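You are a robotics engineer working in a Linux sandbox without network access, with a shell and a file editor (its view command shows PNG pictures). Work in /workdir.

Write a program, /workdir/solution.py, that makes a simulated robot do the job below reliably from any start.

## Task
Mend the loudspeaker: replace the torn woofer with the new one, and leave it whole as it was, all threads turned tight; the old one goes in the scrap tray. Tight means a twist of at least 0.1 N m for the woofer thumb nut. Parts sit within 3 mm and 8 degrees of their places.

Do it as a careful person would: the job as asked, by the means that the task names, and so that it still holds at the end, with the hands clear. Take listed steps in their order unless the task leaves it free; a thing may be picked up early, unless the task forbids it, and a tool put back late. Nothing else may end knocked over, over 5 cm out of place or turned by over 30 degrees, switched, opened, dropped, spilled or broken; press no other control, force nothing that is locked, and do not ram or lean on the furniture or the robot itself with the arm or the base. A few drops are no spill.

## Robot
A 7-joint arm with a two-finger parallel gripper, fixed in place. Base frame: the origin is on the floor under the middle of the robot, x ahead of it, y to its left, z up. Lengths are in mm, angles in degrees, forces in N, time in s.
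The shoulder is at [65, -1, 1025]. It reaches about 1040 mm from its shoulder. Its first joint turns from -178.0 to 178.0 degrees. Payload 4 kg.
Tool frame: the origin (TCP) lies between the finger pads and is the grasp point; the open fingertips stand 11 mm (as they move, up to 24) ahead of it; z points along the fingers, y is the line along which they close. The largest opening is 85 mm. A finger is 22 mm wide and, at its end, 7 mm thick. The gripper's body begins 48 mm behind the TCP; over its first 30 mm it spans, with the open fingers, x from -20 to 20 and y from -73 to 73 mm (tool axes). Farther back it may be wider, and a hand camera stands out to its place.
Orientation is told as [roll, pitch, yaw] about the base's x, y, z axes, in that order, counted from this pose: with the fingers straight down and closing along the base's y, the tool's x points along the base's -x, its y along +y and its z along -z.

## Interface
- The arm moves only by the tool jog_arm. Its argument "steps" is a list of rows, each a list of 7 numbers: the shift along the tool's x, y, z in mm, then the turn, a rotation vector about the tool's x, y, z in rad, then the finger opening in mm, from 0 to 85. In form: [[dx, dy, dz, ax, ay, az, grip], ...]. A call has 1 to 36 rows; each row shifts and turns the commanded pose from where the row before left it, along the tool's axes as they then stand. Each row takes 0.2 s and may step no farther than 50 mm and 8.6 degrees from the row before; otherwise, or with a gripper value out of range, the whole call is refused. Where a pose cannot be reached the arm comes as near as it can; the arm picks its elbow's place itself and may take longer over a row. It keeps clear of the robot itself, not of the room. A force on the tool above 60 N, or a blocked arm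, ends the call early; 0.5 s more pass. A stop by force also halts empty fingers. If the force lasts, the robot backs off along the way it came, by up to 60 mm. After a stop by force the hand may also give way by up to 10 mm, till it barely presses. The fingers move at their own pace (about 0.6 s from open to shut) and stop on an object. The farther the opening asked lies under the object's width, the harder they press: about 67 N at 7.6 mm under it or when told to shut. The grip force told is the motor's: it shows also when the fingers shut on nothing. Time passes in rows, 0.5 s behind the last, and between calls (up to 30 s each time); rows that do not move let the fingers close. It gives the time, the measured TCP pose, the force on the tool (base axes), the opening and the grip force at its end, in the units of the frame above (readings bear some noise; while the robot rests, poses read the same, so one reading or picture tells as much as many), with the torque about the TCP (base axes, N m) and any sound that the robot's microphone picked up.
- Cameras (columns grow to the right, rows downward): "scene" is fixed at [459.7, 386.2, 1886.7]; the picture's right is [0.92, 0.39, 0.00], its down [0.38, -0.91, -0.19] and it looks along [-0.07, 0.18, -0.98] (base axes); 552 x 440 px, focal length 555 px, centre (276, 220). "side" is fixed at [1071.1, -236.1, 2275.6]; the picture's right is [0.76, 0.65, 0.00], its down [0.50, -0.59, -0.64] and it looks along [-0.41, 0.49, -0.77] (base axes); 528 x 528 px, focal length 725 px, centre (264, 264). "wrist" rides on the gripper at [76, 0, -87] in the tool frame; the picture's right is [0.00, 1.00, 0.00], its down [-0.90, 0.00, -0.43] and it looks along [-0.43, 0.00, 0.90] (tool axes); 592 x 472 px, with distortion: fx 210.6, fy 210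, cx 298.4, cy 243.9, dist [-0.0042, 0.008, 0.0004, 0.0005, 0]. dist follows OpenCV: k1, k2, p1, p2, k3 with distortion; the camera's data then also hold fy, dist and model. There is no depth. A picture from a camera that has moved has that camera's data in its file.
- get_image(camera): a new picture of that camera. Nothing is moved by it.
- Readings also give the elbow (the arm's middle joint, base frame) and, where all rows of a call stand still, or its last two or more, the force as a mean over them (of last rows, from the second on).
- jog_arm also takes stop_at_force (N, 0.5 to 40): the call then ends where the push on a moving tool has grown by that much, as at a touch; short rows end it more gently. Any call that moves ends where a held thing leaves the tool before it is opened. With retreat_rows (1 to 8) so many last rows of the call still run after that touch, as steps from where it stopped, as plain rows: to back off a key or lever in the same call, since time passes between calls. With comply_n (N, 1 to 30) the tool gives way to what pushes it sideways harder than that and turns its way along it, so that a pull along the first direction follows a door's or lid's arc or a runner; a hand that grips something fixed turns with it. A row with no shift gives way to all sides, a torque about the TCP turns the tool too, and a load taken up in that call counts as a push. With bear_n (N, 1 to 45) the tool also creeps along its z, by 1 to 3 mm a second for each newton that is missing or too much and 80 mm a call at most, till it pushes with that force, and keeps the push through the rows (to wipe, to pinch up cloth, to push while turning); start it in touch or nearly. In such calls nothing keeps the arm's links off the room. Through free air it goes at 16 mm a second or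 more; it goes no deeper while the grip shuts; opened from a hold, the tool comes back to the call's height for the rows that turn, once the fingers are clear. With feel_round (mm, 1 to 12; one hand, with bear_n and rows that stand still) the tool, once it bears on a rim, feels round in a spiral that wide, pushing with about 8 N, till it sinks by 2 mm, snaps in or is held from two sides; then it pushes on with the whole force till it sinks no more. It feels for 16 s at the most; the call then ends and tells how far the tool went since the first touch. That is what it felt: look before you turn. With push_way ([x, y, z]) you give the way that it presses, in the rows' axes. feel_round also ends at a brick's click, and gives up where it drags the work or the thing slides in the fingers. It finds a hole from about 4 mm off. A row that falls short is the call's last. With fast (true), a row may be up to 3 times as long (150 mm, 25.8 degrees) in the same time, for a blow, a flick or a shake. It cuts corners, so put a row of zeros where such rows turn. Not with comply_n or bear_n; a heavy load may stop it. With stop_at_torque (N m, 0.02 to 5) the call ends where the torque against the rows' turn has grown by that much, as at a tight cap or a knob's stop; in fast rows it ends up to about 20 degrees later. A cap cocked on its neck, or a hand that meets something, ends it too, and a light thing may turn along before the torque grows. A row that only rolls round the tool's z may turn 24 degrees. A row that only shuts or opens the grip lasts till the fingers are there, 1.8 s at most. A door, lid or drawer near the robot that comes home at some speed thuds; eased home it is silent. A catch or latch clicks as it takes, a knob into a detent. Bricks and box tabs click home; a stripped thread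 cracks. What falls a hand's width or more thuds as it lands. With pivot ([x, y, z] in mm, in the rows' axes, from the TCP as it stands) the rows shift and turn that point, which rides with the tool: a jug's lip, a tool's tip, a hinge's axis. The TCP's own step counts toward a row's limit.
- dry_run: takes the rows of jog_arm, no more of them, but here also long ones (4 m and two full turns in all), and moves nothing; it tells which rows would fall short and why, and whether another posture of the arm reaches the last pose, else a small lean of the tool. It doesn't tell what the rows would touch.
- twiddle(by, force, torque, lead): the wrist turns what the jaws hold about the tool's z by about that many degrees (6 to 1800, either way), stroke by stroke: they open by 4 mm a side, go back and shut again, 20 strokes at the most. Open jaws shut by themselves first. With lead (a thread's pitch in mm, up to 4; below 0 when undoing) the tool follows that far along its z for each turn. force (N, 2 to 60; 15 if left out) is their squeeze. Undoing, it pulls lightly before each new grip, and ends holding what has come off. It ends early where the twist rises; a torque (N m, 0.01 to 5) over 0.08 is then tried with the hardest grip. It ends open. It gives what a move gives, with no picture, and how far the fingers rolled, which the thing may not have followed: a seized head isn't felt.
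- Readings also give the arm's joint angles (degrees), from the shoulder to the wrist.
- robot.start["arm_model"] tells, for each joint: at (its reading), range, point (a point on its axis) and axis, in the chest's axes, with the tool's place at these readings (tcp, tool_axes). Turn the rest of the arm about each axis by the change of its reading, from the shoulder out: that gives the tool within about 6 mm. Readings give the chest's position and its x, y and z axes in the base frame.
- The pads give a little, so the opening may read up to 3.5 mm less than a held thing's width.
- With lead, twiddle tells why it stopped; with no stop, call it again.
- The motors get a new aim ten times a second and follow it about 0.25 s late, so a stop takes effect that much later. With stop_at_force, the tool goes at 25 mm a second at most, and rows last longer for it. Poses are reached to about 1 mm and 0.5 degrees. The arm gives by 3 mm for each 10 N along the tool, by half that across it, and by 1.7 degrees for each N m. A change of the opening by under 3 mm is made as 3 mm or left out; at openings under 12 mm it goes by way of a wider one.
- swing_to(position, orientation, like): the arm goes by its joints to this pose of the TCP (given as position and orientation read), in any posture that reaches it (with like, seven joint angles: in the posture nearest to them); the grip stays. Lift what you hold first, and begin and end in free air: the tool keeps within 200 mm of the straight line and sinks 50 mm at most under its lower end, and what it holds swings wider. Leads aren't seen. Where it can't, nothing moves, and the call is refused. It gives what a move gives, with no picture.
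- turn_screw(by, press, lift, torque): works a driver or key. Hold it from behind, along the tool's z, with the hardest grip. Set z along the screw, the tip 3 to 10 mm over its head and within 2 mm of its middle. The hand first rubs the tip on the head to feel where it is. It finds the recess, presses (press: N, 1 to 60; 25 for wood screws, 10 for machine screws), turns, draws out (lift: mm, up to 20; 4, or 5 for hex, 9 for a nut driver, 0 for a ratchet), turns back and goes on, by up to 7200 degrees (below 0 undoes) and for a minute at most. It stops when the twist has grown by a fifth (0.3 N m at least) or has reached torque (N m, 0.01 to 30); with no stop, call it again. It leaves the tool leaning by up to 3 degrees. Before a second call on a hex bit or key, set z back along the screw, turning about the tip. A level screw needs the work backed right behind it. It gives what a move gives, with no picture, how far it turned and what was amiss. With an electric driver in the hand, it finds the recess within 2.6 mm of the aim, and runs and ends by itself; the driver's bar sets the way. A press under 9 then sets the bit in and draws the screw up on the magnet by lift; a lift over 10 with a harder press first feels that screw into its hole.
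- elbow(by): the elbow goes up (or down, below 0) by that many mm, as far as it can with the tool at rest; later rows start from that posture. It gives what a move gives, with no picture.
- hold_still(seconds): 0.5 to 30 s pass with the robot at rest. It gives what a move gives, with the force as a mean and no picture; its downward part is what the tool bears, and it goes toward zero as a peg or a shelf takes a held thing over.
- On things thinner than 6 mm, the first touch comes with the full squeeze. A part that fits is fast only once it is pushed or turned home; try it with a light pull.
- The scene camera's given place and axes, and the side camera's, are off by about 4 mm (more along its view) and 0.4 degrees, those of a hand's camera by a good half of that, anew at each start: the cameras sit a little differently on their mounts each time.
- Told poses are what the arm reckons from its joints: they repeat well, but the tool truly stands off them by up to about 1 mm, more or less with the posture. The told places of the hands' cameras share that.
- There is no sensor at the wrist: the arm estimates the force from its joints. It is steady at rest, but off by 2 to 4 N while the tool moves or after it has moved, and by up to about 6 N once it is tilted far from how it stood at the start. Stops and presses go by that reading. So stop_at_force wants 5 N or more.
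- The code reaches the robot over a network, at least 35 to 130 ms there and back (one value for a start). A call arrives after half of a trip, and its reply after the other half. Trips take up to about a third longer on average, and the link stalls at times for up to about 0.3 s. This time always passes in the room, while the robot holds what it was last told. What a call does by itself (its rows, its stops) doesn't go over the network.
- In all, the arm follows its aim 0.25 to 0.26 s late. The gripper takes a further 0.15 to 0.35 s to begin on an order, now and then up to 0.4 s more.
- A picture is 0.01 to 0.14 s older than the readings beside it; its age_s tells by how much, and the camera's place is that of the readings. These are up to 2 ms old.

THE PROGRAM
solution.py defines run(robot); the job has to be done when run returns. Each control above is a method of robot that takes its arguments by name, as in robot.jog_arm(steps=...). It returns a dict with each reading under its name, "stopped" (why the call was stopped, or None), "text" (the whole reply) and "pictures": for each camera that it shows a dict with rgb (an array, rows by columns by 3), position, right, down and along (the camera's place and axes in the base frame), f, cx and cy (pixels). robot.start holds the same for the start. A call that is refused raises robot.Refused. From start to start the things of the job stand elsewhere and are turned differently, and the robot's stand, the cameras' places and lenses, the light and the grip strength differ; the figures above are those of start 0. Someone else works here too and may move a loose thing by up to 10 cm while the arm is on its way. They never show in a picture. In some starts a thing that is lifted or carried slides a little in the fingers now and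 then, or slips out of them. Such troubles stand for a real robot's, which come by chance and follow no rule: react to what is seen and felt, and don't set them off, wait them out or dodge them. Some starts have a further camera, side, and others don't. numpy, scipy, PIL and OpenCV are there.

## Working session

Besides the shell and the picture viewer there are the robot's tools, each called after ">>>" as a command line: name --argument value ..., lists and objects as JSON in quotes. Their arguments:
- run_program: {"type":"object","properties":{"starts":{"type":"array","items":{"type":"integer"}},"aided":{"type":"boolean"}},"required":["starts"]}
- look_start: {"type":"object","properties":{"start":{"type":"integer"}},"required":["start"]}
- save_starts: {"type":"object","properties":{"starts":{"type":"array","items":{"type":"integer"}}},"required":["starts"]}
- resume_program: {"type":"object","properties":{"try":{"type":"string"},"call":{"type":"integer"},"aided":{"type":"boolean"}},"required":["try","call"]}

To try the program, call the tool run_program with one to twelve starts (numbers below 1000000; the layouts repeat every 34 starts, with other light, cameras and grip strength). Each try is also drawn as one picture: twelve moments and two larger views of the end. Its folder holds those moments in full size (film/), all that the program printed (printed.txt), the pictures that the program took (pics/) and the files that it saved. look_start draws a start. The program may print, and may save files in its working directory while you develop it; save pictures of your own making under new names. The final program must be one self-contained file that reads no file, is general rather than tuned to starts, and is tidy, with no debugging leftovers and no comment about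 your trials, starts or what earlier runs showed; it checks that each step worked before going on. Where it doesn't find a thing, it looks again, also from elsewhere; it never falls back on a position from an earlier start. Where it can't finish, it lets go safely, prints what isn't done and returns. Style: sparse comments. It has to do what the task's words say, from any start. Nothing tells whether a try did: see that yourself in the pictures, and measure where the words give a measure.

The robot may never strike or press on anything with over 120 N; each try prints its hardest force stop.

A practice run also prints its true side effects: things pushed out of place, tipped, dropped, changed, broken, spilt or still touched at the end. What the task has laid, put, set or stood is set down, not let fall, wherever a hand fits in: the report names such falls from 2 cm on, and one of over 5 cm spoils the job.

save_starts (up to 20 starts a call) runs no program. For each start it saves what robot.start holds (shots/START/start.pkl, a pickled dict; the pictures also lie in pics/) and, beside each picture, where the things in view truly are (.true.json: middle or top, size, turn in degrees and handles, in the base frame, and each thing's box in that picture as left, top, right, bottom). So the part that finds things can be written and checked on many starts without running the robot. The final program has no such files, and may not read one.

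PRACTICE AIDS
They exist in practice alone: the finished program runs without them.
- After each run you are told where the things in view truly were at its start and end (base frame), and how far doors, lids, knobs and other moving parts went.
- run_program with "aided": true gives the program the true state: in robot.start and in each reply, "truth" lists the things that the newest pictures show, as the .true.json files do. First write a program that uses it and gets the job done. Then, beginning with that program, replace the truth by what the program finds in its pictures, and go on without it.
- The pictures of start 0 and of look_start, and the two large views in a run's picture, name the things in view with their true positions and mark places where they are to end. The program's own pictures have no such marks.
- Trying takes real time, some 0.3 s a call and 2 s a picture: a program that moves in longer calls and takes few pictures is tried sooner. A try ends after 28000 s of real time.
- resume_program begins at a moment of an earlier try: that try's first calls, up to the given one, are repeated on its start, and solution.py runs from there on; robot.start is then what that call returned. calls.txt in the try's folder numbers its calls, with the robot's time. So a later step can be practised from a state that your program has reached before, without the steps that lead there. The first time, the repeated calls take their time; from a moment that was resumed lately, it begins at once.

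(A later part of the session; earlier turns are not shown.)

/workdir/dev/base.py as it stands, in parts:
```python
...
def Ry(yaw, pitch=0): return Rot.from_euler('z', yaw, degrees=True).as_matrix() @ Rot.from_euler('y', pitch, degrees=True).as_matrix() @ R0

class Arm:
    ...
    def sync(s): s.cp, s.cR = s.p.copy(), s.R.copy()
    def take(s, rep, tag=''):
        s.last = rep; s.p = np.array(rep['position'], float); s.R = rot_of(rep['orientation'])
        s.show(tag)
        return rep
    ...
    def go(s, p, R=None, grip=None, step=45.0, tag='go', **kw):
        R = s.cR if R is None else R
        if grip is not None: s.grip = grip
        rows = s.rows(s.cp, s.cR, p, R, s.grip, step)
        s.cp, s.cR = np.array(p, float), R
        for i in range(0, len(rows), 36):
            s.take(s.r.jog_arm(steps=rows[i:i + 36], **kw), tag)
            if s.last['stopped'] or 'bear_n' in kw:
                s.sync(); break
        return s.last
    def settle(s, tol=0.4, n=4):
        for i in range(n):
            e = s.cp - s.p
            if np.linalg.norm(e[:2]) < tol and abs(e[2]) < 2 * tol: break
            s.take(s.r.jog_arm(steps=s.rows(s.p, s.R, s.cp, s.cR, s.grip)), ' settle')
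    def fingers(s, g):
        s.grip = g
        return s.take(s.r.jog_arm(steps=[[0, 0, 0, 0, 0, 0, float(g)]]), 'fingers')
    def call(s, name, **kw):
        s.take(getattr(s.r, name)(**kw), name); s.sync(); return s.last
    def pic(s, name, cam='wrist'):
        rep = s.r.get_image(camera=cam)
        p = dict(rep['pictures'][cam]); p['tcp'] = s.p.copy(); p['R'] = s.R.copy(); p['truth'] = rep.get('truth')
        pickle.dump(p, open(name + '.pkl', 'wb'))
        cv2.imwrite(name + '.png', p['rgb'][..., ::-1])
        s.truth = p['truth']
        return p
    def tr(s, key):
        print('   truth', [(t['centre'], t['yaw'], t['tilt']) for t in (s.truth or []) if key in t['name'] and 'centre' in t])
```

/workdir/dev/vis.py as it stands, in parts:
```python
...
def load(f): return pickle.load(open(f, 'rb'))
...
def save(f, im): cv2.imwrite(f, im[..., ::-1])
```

View /workdir/runs/005_start0/film.png

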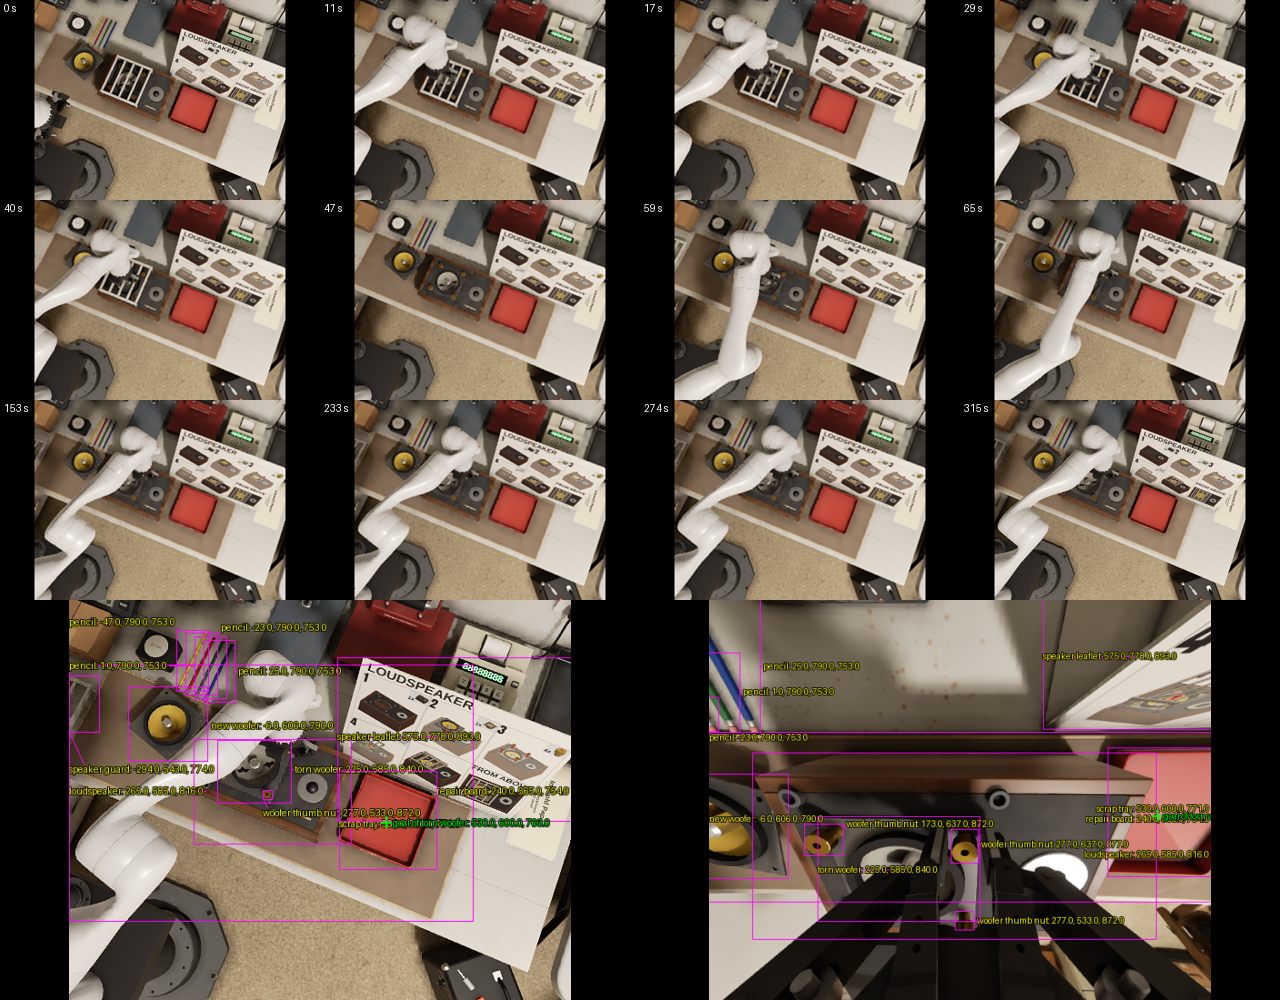

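```bash
cd /workdir; python3 - <<'E'
s=open('dev/base.py').read()
s=s.replace("if s.last['stopped'] or 'bear_n' in kw:","if s.last['stopped'] or 'bear_n' in kw or 'out of reach' in s.last['text']:")
open('dev/base.py','w').write(s)
E
cat dev/base.py > solution.py; cat >> solution.py <<'E'

def run(robot):
    a = Arm(robot, 85)
    c = np.array([225, 585, 0.0])
    def at(x, y, z, yaw=-90, pitch=0, name=None, **kw):
        rep = a.go(c + [x, y, z], Ry(yaw, pitch), **kw)
        if name: a.pic(name)
    at(0, 0, 1050); at(0, 0, 930, grip=24); at(0, 0, 904); a.fingers(0); at(0, 0, 914, step=2); at(0, 0, 950)
    at(-420, -55, 950)
    at(-420, -55, 812)
    at(-420, -55, 785, stop_at_force=6)
    a.fingers(24)
    at(-420, -55, 950, name='a'); a.tr('guard')
    at(0, 0, 950, grip=85, name='b')
    for k, y in enumerate((-180, -250)):
        at(0, 0, 950, y, name='b%d' % k)
    at(52, 52, 930, -250, grip=27, name='d')
    at(52, 52, 896, -250); a.settle()
    N = 14
    for i in range(22):
        t0 = time.time()
        rows = [[0, 0, 0, 0, 0, 0, 16]] + [[0, 0, -0.8 * 23.5 / 360, 0, 0, -np.radians(23.5), 16]] * N
        a.take(robot.jog_arm(steps=rows), 'turn')
        print('    ', a.last['joint angles'])
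        if i > 4:
            a.take(robot.jog_arm(steps=[[0, 0, -3, 0, 0, 0, 16]]), 'pull')
            if a.last['force'][2] > -3.5: break
            rows = [[0, 0, 3, 0, 0, 0, 16]]
        else: rows = []
        rows += [[0, 0, 0, 0, 0, 0, 26]] + [[0, 0, 0, 0, 0, np.radians(23.5), 26]] * N
        a.take(robot.jog_arm(steps=rows), 'back')
        if i % 2 == 0: a.pic('f%d' % i); a.tr('nut')
    a.sync(); a.grip = 16
    a.pic('g'); a.tr('nut')
    a.go(a.p + [0, 0, 15]); a.pic('h'); a.tr('nut')
    a.go(a.p + [0, 0, 0], Ry(0)); a.go(a.p + [20, 0, 0], Ry(-90)); a.pic('i'); a.tr('nut')
E
```

```text
(no output)
```

>>> run_program --starts '[0]' --aided true

```text
start 0: the program ran to its end; ended at 157 s after 56 calls; force stops 0; side effects: spk nut3 is still touched; picture: runs/006_start0/film.png
truly, at the start (base frame, mm): new woofer middle [-6.0, 606.0, 790.0], turned 73.0 degrees; woofer thumb nut middle [173.0, 533.0, 872.0], turned 0.0 degrees; woofer thumb nut middle [173.0, 637.0, 872.0], turned 0.0 degrees; woofer thumb nut middle [277.0, 533.0, 872.0], turned 0.0 degrees; woofer thumb nut middle [277.0, 637.0, 872.0], turned 0.0 degrees; speaker guard middle [225.0, 585.0, 878.0], turned 0.0 degrees; torn woofer middle [225.0, 585.0, 840.0], turned 0.0 degrees; scrap tray top [530.0, 600.0, 763.0], turned 0.0 degrees; loudspeaker middle [265.0, 585.0, 816.0], turned 0.0 degrees; repair board middle [240.0, 565.0, 754.0], turned 0.0 degrees
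truly, at the end (base frame, mm): new woofer middle [-6.0, 606.0, 790.0], turned 73.0 degrees; woofer thumb nut middle [173.0, 533.0, 872.0], turned 0.0 degrees; woofer thumb nut middle [173.0, 637.0, 872.0], turned 0.0 degrees; woofer thumb nut middle [277.0, 533.0, 872.0], turned 0.0 degrees; woofer thumb nut middle [298.0, 638.0, 896.0], turned -161.0 degrees; speaker guard middle [-194.0, 530.0, 774.0], turned 0.0 degrees; torn woofer middle [225.0, 585.0, 840.0], turned 0.0 degrees; scrap tray top [530.0, 600.0, 763.0], turned 0.0 degrees; loudspeaker middle [265.0, 585.0, 816.0], turned 0.0 degrees; repair board middle [240.0, 565.0, 754.0], turned 0.0 degrees; scrap tray middle [530.0, 600.0, 771.0], turned 0.0 degrees; speaker leaflet middle [575.0, 778.0, 893.0], turned 0.0 degrees; pencil middle [25.0, 790.0, 753.0], turned 0.0 degrees; heavy stapler lever middle [165.0, 987.0, 954.0], turned to -0.0 degrees (shut 0.0, open 32.0); pencil middle [1.0, 790.0, 753.0], turned 0.0 degrees; pencil middle [-23.0, 790.0, 753.0], turned 0.0 degrees
truly, parts that move: heavy stapler lever turns from 0 (shut) to 32 (open) degrees: -0 at the start, -0 to -0 on the way, -0 at the end; postal scale tare key slides from 0 (shut) to 3 (open) mm: -0 at the start, -0 to -0 on the way, -0 at the end; postal scale power key slides from 0 (shut) to 3 (open) mm: -0 at the start, -0 to -0 on the way, -0 at the end
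 0.0, 0), ([277.0, 637.0, 875.0], 151.0, 0)]
turn t 107.2 p [276.5, 637.2, 904.4] [-0.2, 0.0, 79.4] F [-1.0, 1.3, -0.2] T [-0.17, -0.33, -0.07] gap 17.2 17.3 j7 168.9 
     [57.2, 70.2, -72.0, 35.0, 64.4, 96.5, 168.9]
pull t 108.0 p [276.5, 637.2, 904.4] [-0.2, 0.1, 79.2] F [-0.8, 1.6, -6.1] T [-0.17, -0.33, -0.08] gap 17.2 17.2 j7 168.8 
back t 114.8 p [276.3, 637.2, 904.8] [0.1, 0.0, 110.0] F [0.2, 0.6, 0.8] T [0.05, 0.02, -0.02] gap 25.6 0.0 j7 -127.0 
turn t 121.3 p [276.7, 637.3, 905.7] [-0.1, 0.1, 79.4] F [-0.9, -0.5, -2.4] T [0.08, -0.13, 0.05] gap 17.2 16.9 j7 170.6 
     [58.0, 68.5, -64.9, 34.4, 57.7, 94.7, 170.6]
pull t 122.2 p [276.7, 637.3, 905.7] [-0.1, 0.2, 79.3] F [-0.7, -0.2, -6.2] T [0.1, -0.15, 0.04] gap 17.2 17.2 j7 170.5 
back t 128.8 p [277.2, 636.7, 906.2] [0.1, 0.0, 110.1] F [0.9, 0.5, 0.3] T [-0.23, -0.05, -0.1] gap 25.6 0.0 j7 -126.4 
   truth [([173.0, 533.0, 872.0], 0.0, 0), ([173.0, 637.0, 872.0], 0.0, 0), ([277.0, 533.0, 872.0], 0.0, 0), ([277.0, 637.0, 877.0], 79.0, 0)]
turn t 135.2 p [276.6, 637.0, 907.1] [0.1, 0.3, 79.5] F [-0.6, 1.0, 0.4] T [-0.1, 0.0, -0.11] gap 17.2 8.1 j7 169.5 
     [57.5, 70.4, -73.1, 33.8, 65.2, 97.5, 169.5]
pull t 136.0 p [276.5, 636.9, 907.8] [0.2, 0.5, 79.3] F [-0.1, 0.6, -3.7] T [-0.08, -0.04, -0.12] gap 17.2 8.6 j7 169.6 
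back t 142.9 p [276.5, 636.8, 907.0] [0.0, -0.1, 110.2] F [0.2, 0.2, -0.1] T [0.02, -0.14, 0.18] gap 26.0 0.1 j7 -128.9 
turn t 149.7 p [276.8, 637.3, 909.2] [0.1, 0.1, 79.5] F [0.1, -0.3, -0.2] T [-0.17, -0.06, -0.09] gap 17.2 16.7 j7 169.7 
     [57.5, 69.9, -71.6, 34.0, 63.7, 97.0, 169.7]
pull t 150.5 p [276.2, 637.3, 912.4] [0.1, 0.1, 79.3] F [0.2, -0.3, -0.6] T [-0.11, -0.01, -0.04] gap 17.2 17.0 j7 169.6 
   truth [([173.0, 533.0, 872.0], 0.0, 0), ([173.0, 637.0, 872.0], 0.0, 0), ([277.0, 533.0, 872.0], 0.0, 0), ([277.0, 637.0, 882.0], 8.0, 1)]
go t 151.3 p [276.8, 637.5, 926.2] [0.1, 0.1, 79.2] F [0.5, -0.5, 0.1] T [-0.05, 0.02, -0.1] gap 17.2 16.9 j7 170.8 
   truth [([173.0, 533.0, 872.0], 0.0, 0), ([173.0, 637.0, 872.0], 0.0, 0), ([277.0, 533.0, 872.0], 0.0, 0), ([277.0, 637.0, 897.0], 8.0, 1)]
go t 154.1 p [277.0, 637.9, 925.9] [-0.2, -0.1, -0.1] F [0.2, 0.4, 0.5] T [-0.06, -0.05, 0.02] gap 17.2 17.2 j7 92.9 
go t 157.0 p [298.2, 638.2, 925.9] [-0.1, 0.0, -89.8] F [0.1, 0.1, 0.3] T [-0.11, 0.08, -0.06] gap 17.2 16.9 j7 7.9 
   truth [([173.0, 533.0, 872.0], 0.0, 0), ([173.0, 637.0, 872.0], 0.0, 0), ([277.0, 533.0, 872.0], 0.0, 0), ([298.0, 638.0, 896.0], -161.0, 1)]
```

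```bash
cd /workdir; cut -c1-260 runs/006_start0/printed.txt
```

```text
 t 0.0 p [144.7, 346.8, 1135.1] [0.0, 0.0, 0.0] F [-0.1, -0.1, 0.0] T [0.03, 0.0, 0.0] gap 85.3 0.1 j7 104.0 
go t 3.0 p [224.9, 585.6, 1049.6] [-0.2, -0.1, -90.2] F [0.5, -0.1, 0.2] T [0.16, 0.07, 0.07] gap 85.3 0.0 j7 18.9 
go t 4.7 p [225.3, 584.6, 930.3] [-0.2, 0.2, -89.8] F [0.2, -0.6, 0.3] T [0.19, -0.07, 0.09] gap 24.4 0.0 j7 21.0 
go t 5.6 p [224.8, 585.5, 903.8] [-0.2, 0.2, -89.8] F [1.0, -0.1, 1.3] T [-0.03, 0.22, 0.14] gap 24.4 0.0 j7 21.1 
fingers t 7.0 p [224.6, 585.5, 903.8] [-0.2, 0.2, -89.8] F [0.7, -0.3, 1.5] T [0.29, 0.18, 0.14] gap 8.0 66.9 j7 21.0 
go t 8.6 p [225.3, 585.1, 913.8] [0.1, 0.0, -89.9] F [0.2, 0.1, -1.1] T [0.07, -0.03, 0.11] gap 7.6 66.3 j7 20.8 ['heard: pop']
go t 10.2 p [224.9, 585.2, 949.5] [0.1, 0.0, -89.8] F [-0.4, -0.1, 1.1] T [0.13, -0.01, 0.16] gap 7.6 66.8 j7 20.3 
go t 13.9 p [-193.7, 530.5, 950.2] [0.1, 0.0, -89.8] F [0.8, -0.6, -1.0] T [0.14, 0.04, 0.11] gap 7.6 66.7 j7 -28.6 
go t 16.1 p [-194.6, 530.6, 812.1] [0.1, 0.0, -89.8] F [1.2, -1.1, -1.7] T [0.21, 0.23, -0.07] gap 7.6 66.3 j7 -31.8 
go t 17.6 p [-195.4, 529.5, 802.3] [0.1, 0.0, -89.8] F [1.8, -0.1, -0.4] T [-0.09, 0.16, 0.08] gap 8.0 66.5 j7 -32.0 ["stopped in row 1: the force on the tool changed by as much as was asked; the commanded pose now lies on the row's line, as far along as the t
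fingers t 18.8 p [-195.2, 529.7, 802.4] [0.1, 0.0, -89.8] F [1.9, 0.0, 0.5] T [-0.11, 0.17, 0.07] gap 23.5 0.1 j7 -32.0 
go t 20.3 p [-194.1, 530.6, 950.3] [0.0, 0.3, -90.3] F [0.0, 0.1, -0.2] T [-0.15, -0.11, -0.02] gap 23.5 0.1 j7 -30.9 
   truth [([-194.0, 530.0, 774.0], 0.0, 3)]
go t 23.0 p [225.3, 583.9, 949.1] [-0.5, -0.1, -90.0] F [-0.6, 0.2, -0.4] T [-0.03, -0.14, 0.0] gap 85.3 0.1 j7 11.3 
go t 26.1 p [225.7, 584.4, 949.6] [-0.1, -0.1, 179.6] F [-0.2, 0.6, 1.2] T [0.04, 0.01, 0.05] gap 85.3 0.0 j7 -70.4 
go t 28.6 p [226.1, 584.0, 949.9] [0.1, -0.2, 109.7] F [0.5, -0.2, 0.0] T [0.01, 0.05, 0.09] gap 85.3 0.1 j7 -134.0 
go t 30.2 p [278.2, 635.8, 929.0] [0.1, 0.1, 109.9] F [0.3, -0.2, -0.2] T [0.04, 0.03, 0.02] gap 27.5 0.0 j7 -134.4 
go t 31.1 p [277.9, 636.1, 896.2] [0.2, 0.1, 109.9] F [0.7, -0.3, 0.1] T [0.07, 0.08, 0.03] gap 27.5 0.0 j7 -133.5 
 settle t 31.9 p [277.4, 637.2, 895.4] [0.1, 0.1, 109.9] F [0.2, -0.5, 0.1] T [-0.05, -0.12, -0.02] gap 27.5 0.1 j7 -133.7 
 settle t 32.7 p [276.2, 636.7, 895.8] [-0.4, -0.5, 109.9] F [0.0, -0.3, -1.0] T [-0.07, -0.16, -0.06] gap 27.5 0.0 j7 -133.4 
 settle t 33.5 p [278.0, 636.8, 895.6] [0.1, 0.1, 109.8] F [0.2, -0.6, -0.8] T [0.02, -0.1, -0.03] gap 27.5 0.1 j7 -133.6 
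 settle t 34.3 p [276.2, 637.1, 895.9] [0.1, 0.1, 110.4] F [0.6, -0.7, -0.2] T [0.11, 0.01, -0.08] gap 27.5 0.2 j7 -133.3 
turn t 40.8 p [276.6, 636.8, 897.1] [0.0, 0.2, 79.4] F [-0.7, -0.1, -2.6] T [0.08, -0.1, -0.06] gap 17.2 15.4 j7 168.6 
     [56.9, 70.8, -72.5, 35.6, 64.8, 96.1, 168.6]
back t 47.4 p [276.6, 636.9, 898.5] [0.0, 0.1, 110.2] F [0.2, -0.8, 0.6] T [0.09, 0.05, 0.11] gap 25.6 0.1 j7 -126.8 
   truth [([173.0, 533.0, 872.0], 0.0, 0), ([173.0, 637.0, 872.0], 0.0, 0), ([277.0, 533.0, 872.0], 0.0, 0), ([277.0, 637.0, 873.0], -66.0, 0)]
turn t 54.0 p [276.6, 637.0, 898.7] [-0.1, 0.2, 79.6] F [-0.9, -0.1, -1.5] T [-0.01, 0.0, 0.07] gap 17.2 17.2 j7 168.6 
     [56.9, 71.1, -73.9, 35.5, 66.2, 96.6, 168.6]
back t 60.4 p [276.4, 636.9, 899.6] [0.1, 0.1, 110.1] F [0.1, 0.2, -0.5] T [0.01, -0.02, 0.09] gap 25.6 0.0 j7 -124.5 
turn t 67.1 p [276.5, 637.1, 900.4] [-0.1, 0.2, 79.6] F [1.1, 0.4, 0.0] T [0.1, 0.02, -0.06] gap 17.2 17.2 j7 170.3 
     [57.7, 68.7, -64.9, 35.3, 57.8, 94.1, 170.3]
back t 73.8 p [276.6, 636.6, 899.7] [0.2, 0.0, 110.2] F [-0.4, -0.1, -0.8] T [-0.02, -0.09, 0.12] gap 25.6 0.2 j7 -125.8 
   truth [([173.0, 533.0, 872.0], 0.0, 0), ([173.0, 637.0, 872.0], 0.0, 0), ([277.0, 533.0, 872.0], 0.0, 0), ([277.0, 637.0, 874.0], -137.0, 0)]
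turn t 80.6 p [276.7, 637.0, 901.6] [-0.2, 0.1, 79.7] F [-0.9, 0.3, -0.6] T [-0.02, -0.16, 0.1] gap 17.2 16.8 j7 169.1 
     [57.2, 70.3, -71.9, 35.2, 64.4, 96.3, 169.1]
back t 87.2 p [276.4, 637.1, 901.9] [0.1, 0.0, 110.2] F [0.1, 0.6, 0.3] T [-0.09, -0.07, -0.01] gap 25.6 0.1 j7 -125.9 
turn t 94.0 p [277.0, 637.2, 903.0] [0.1, 0.2, 79.6] F [0.0, 0.1, 0.2] T [-0.21, -0.13, 0.1] gap 17.2 17.2 j7 169.5 
     [57.3, 70.3, -71.5, 34.5, 63.7, 96.5, 169.5]
back t 100.5 p [276.7, 637.7, 902.9] [0.0, 0.0, 110.2] F [0.2, -0.3, 0.7] T [0.02, 0.03, 0.01] gap 25.6 0.1 j7 -125.4 
   truth [([173.0, 533.0, 872.0], 0.0, 0), ([173.0, 637.0, 872.0], 0.0, 0), ([277.0, 533.0, 872.0], 0.0, 0), ([277.0, 637.0, 875.0], 151.0, 0)]
turn t 107.2 p [276.5, 637.2, 904.4] [-0.2, 0.0, 79.4] F [-1.0, 1.3, -0.2] T [-0.17, -0.33, -0.07] gap 17.2 17.3 j7 168.9 
     [57.2, 70.2, -72.0, 35.0, 64.4, 96.5, 168.9]
pull t 108.0 p [276.5, 637.2, 904.4] [-0.2, 0.1, 79.2] F [-0.8, 1.6, -6.1] T [-0.17, -0.33, -0.08] gap 17.2 17.2 j7 168.8 
back t 114.8 p [276.3, 637.2, 904.8] [0.1, 0.0, 110.0] F [0.2, 0.6, 0.8] T [0.05, 0.02, -0.02] gap 25.6 0.0 j7 -127.0 
turn t 121.3 p [276.7, 637.3, 905.7] [-0.1, 0.1, 79.4] F [-0.9, -0.5, -2.4] T [0.08, -0.13, 0.05] gap 17.2 16.9 j7 170.6 
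     [58.0, 68.5, -64.9, 34.4, 57.7, 94.7, 170.6]
pull t 122.2 p [276.7, 637.3, 905.7] [-0.1, 0.2, 79.3] F [-0.7, -0.2, -6.2] T [0.1, -0.15, 0.04] gap 17.2 17.2 j7 170.5 
back t 128.8 p [277.2, 636.7, 906.2] [0.1, 0.0, 110.1] F [0.9, 0.5, 0.3] T [-0.23, -0.05, -0.1] gap 25.6 0.0 j7 -126.4 
   truth [([173.0, 533.0, 872.0], 0.0, 0), ([173.0, 637.0, 872.0], 0.0, 0), ([277.0, 533.0, 872.0], 0.0, 0), ([277.0, 637.0, 877.0], 79.0, 0)]
turn t 135.2 p [276.6, 637.0, 907.1] [0.1, 0.3, 79.5] F [-0.6, 1.0, 0.4] T [-0.1, 0.0, -0.11] gap 17.2 8.1 j7 169.5 
     [57.5, 70.4, -73.1, 33.8, 65.2, 97.5, 169.5]
pull t 136.0 p [276.5, 636.9, 907.8] [0.2, 0.5, 79.3] F [-0.1, 0.6, -3.7] T [-0.08, -0.04, -0.12] gap 17.2 8.6 j7 169.6 
back t 142.9 p [276.5, 636.8, 907.0] [0.0, -0.1, 110.2] F [0.2, 0.2, -0.1] T [0.02, -0.14, 0.18] gap 26.0 0.1 j7 -128.9 
turn t 149.7 p [276.8, 637.3, 909.2] [0.1, 0.1, 79.5] F [0.1, -0.3, -0.2] T [-0.17, -0.06, -0.09] gap 17.2 16.7 j7 169.7 
     [57.5, 69.9, -71.6, 34.0, 63.7, 97.0, 169.7]
pull t 150.5 p [276.2, 637.3, 912.4] [0.1, 0.1, 79.3] F [0.2, -0.3, -0.6] T [-0.11, -0.01, -0.04] gap 17.2 17.0 j7 169.6 
   truth [([173.0, 533.0, 872.0], 0.0, 0), ([173.0, 637.0, 872.0], 0.0, 0), ([277.0, 533.0, 872.0], 0.0, 0), ([277.0, 637.0, 882.0], 8.0, 1)]
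go t 151.3 p [276.8, 637.5, 926.2] [0.1, 0.1, 79.2] F [0.5, -0.5, 0.1] T [-0.05, 0.02, -0.1] gap 17.2 16.9 j7 170.8 
   truth [([173.0, 533.0, 872.0], 0.0, 0), ([173.0, 637.0, 872.0], 0.0, 0), ([277.0, 533.0, 872.0], 0.0, 0), ([277.0, 637.0, 897.0], 8.0, 1)]
go t 154.1 p [277.0, 637.9, 925.9] [-0.2, -0.1, -0.1] F [0.2, 0.4, 0.5] T [-0.06, -0.05, 0.02] gap 17.2 17.2 j7 92.9 
go t 157.0 p [298.2, 638.2, 925.9] [-0.1, 0.0, -89.8] F [0.1, 0.1, 0.3] T [-0.11, 0.08, -0.06] gap 17.2 16.9 j7 7.9 
   truth [([173.0, 533.0, 872.0], 0.0, 0), ([173.0, 637.0, 872.0], 0.0, 0), ([277.0, 533.0, 872.0], 0.0, 0), ([298.0, 638.0, 896.0], -161.0, 1)]
```

```bash
cd /workdir; python3 - <<'E'
import sys; sys.path.insert(0,'dev')
from vis import *
ims=[]
for n in ['f0','f6','g','h','i']:
    c=load(f'runs/006_start0/{n}.pkl'); ims.append(cv2.resize(c['rgb'][215:355,228:368],None,fx=4,fy=4,interpolation=cv2.INTER_CUBIC))
c=load('runs/005_start0/c.pkl'); ims.append(cv2.resize(c['rgb'][0:140,380:520],None,fx=4,fy=4,interpolation=cv2.INTER_CUBIC))
save('m1.png',np.vstack([np.hstack(ims[:3]),np.hstack(ims[3:])]))
E
```

```text
(no output)
```

View /workdir/m1.png

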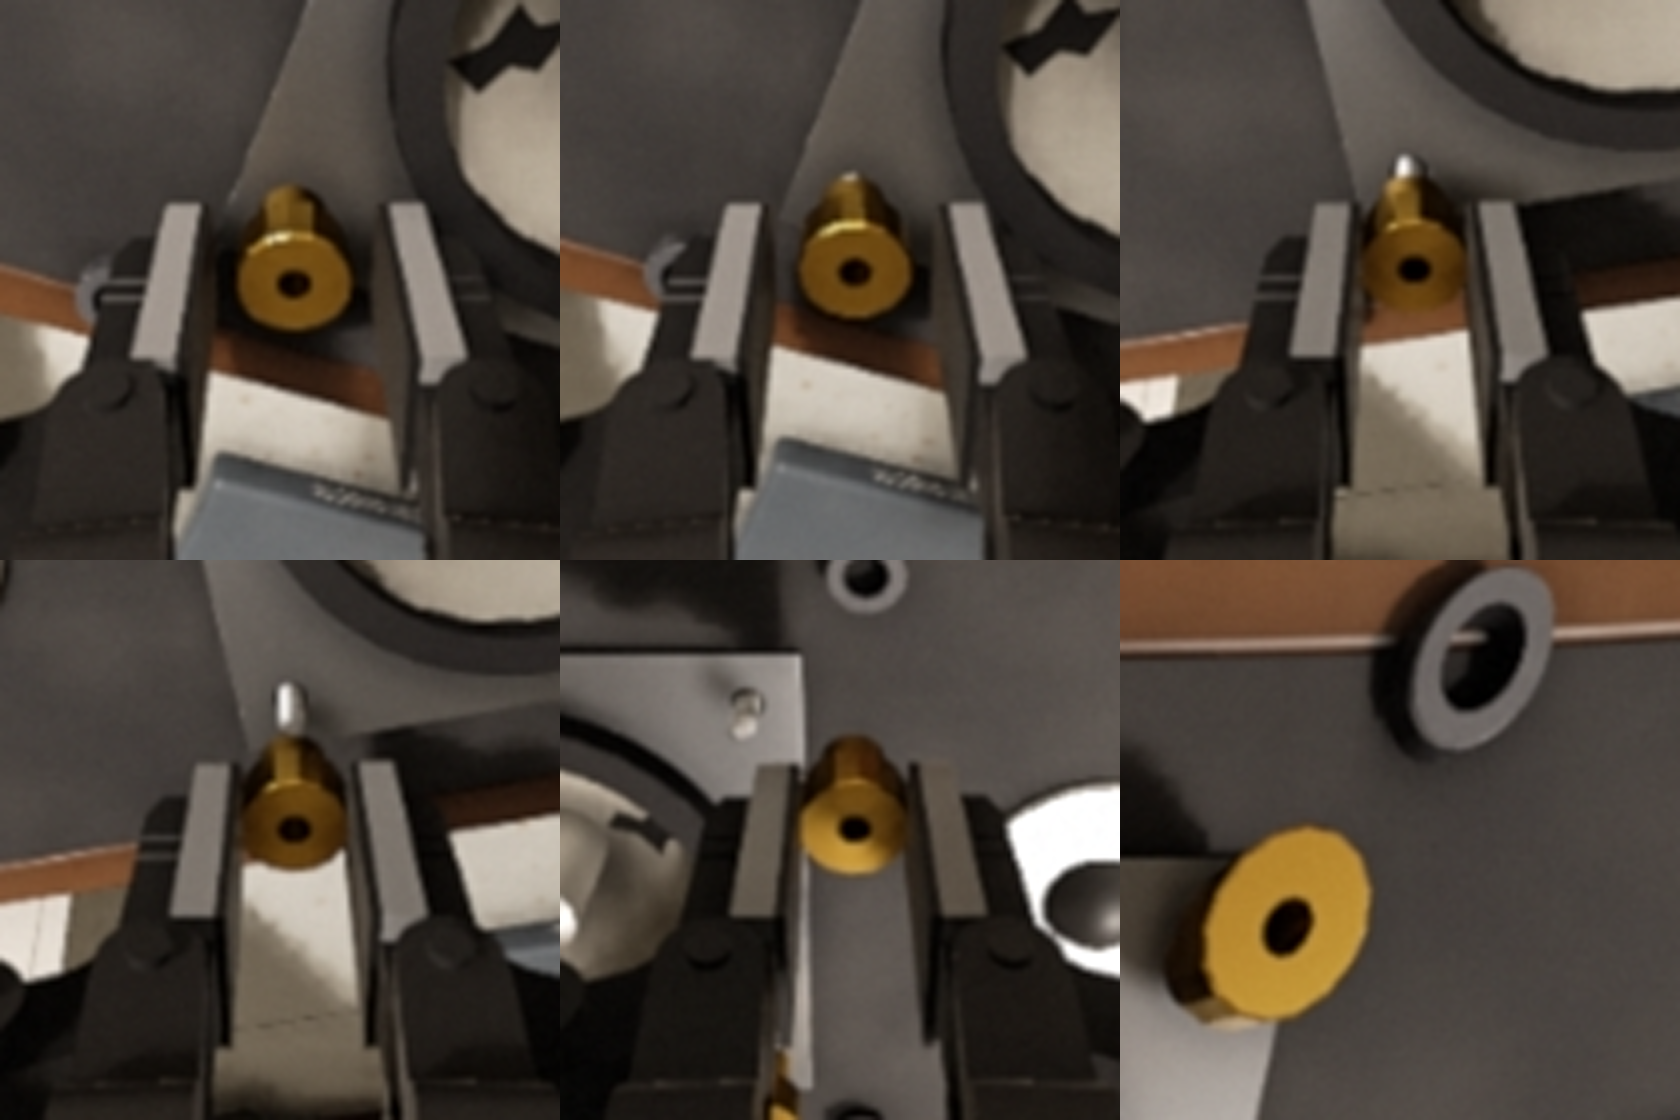

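```bash
cd /workdir; cat dev/base.py > solution.py; cat >> solution.py <<'E'

def run(robot):
    a = Arm(robot, 85)
    T = {t['name']: t for t in robot.start['truth']}
    c = np.array(T['speaker guard']['centre'][:2] + [0.0]); Y = T['speaker guard']['yaw']
    M = Rot.from_euler('z', Y, degrees=True).as_matrix()
    def at(x, y, z, yaw=-90, name=None, **kw):
        rep = a.go(c + M @ [x, y, z], Ry(Y + yaw), **kw)
        if name: a.pic(name)
    az = np.degrees(np.arctan2(c[1], c[0] - 60))
    p = [60 + 430 * np.cos(np.radians(az)), 430 * np.sin(np.radians(az)), 1120]
    a.call('swing_to', position=p, orientation=[0, 0, (Y - 90 + 180) % 360 - 180], like=[az, 15, 0, 75, 0, 90, (180 - az + Y - 90 + 180) % 360 - 180])
    print(a.last['joint angles'])
    a.pic('p0')
    at(0, -30, 985, name='g0'); at(0, -10, 950, -180, name='g1'); at(0, -10, 950, 0 - 90, name='g2'); at(0, -10, 950, 0, name='g3')
    at(0, 0, 930, grip=24); at(0, 0, 904); a.fingers(0); a.pic('h0'); at(0, 0, 914, step=2); at(0, 0, 950, name='h1'); a.tr('guard')
    at(-200, -55, 950, name='h2'); a.tr('guard')
    at(-450, -55, 950, name='h3'); a.tr('guard')
    at(-450, -55, 812, name='h4'); a.tr('guard')
    at(-450, -55, 785, stop_at_force=6)
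    a.fingers(24)
    at(-450, -55, 870, name='q0'); a.tr('guard')
    at(-450, -55, 950, grip=85)
    at(0, -20, 950, name='s0'); at(0, -20, 930, -180, name='s1'); at(0, -20, 930, 0 - 90); at(0, -20, 930, 0, name='s2'); at(0, -20, 950)
    at(-220, -10, 950, name='w0'); a.tr('new')
    w = [t for t in a.truth if t['name'] == 'new woofer'][0]
    x, y = (M.T @ (np.array(w['centre']) - c))[:2]
    wy = -90 + (w['yaw'] - Y + 45) % 90 - 45
    at(x, y, 870, wy, name='w1', grip=36); a.tr('new')
    w = [t for t in a.truth if t['name'] == 'new woofer'][0]
    x, y = (M.T @ (np.array(w['centre']) - c))[:2]
    at(x, y, 850, wy); at(x, y, 828, wy, stop_at_force=8); a.fingers(0); a.pic('w2'); a.tr('new')
    at(x, y, 860, wy, name='w3'); a.tr('new')
    at(x, y, 960, wy, name='w4'); a.tr('new')
    at(x, y, 960, -90); at(-100, 0, 960, name='w5'); a.tr('new')
    at(x, y, 960, wy); at(x, y, 840, wy, name='w6'); a.tr('new')
    at(x, y, 820, wy, stop_at_force=6); a.fingers(36); at(x, y, 900, wy, name='w7'); a.tr('new')
E
```

```text
(no output)
```

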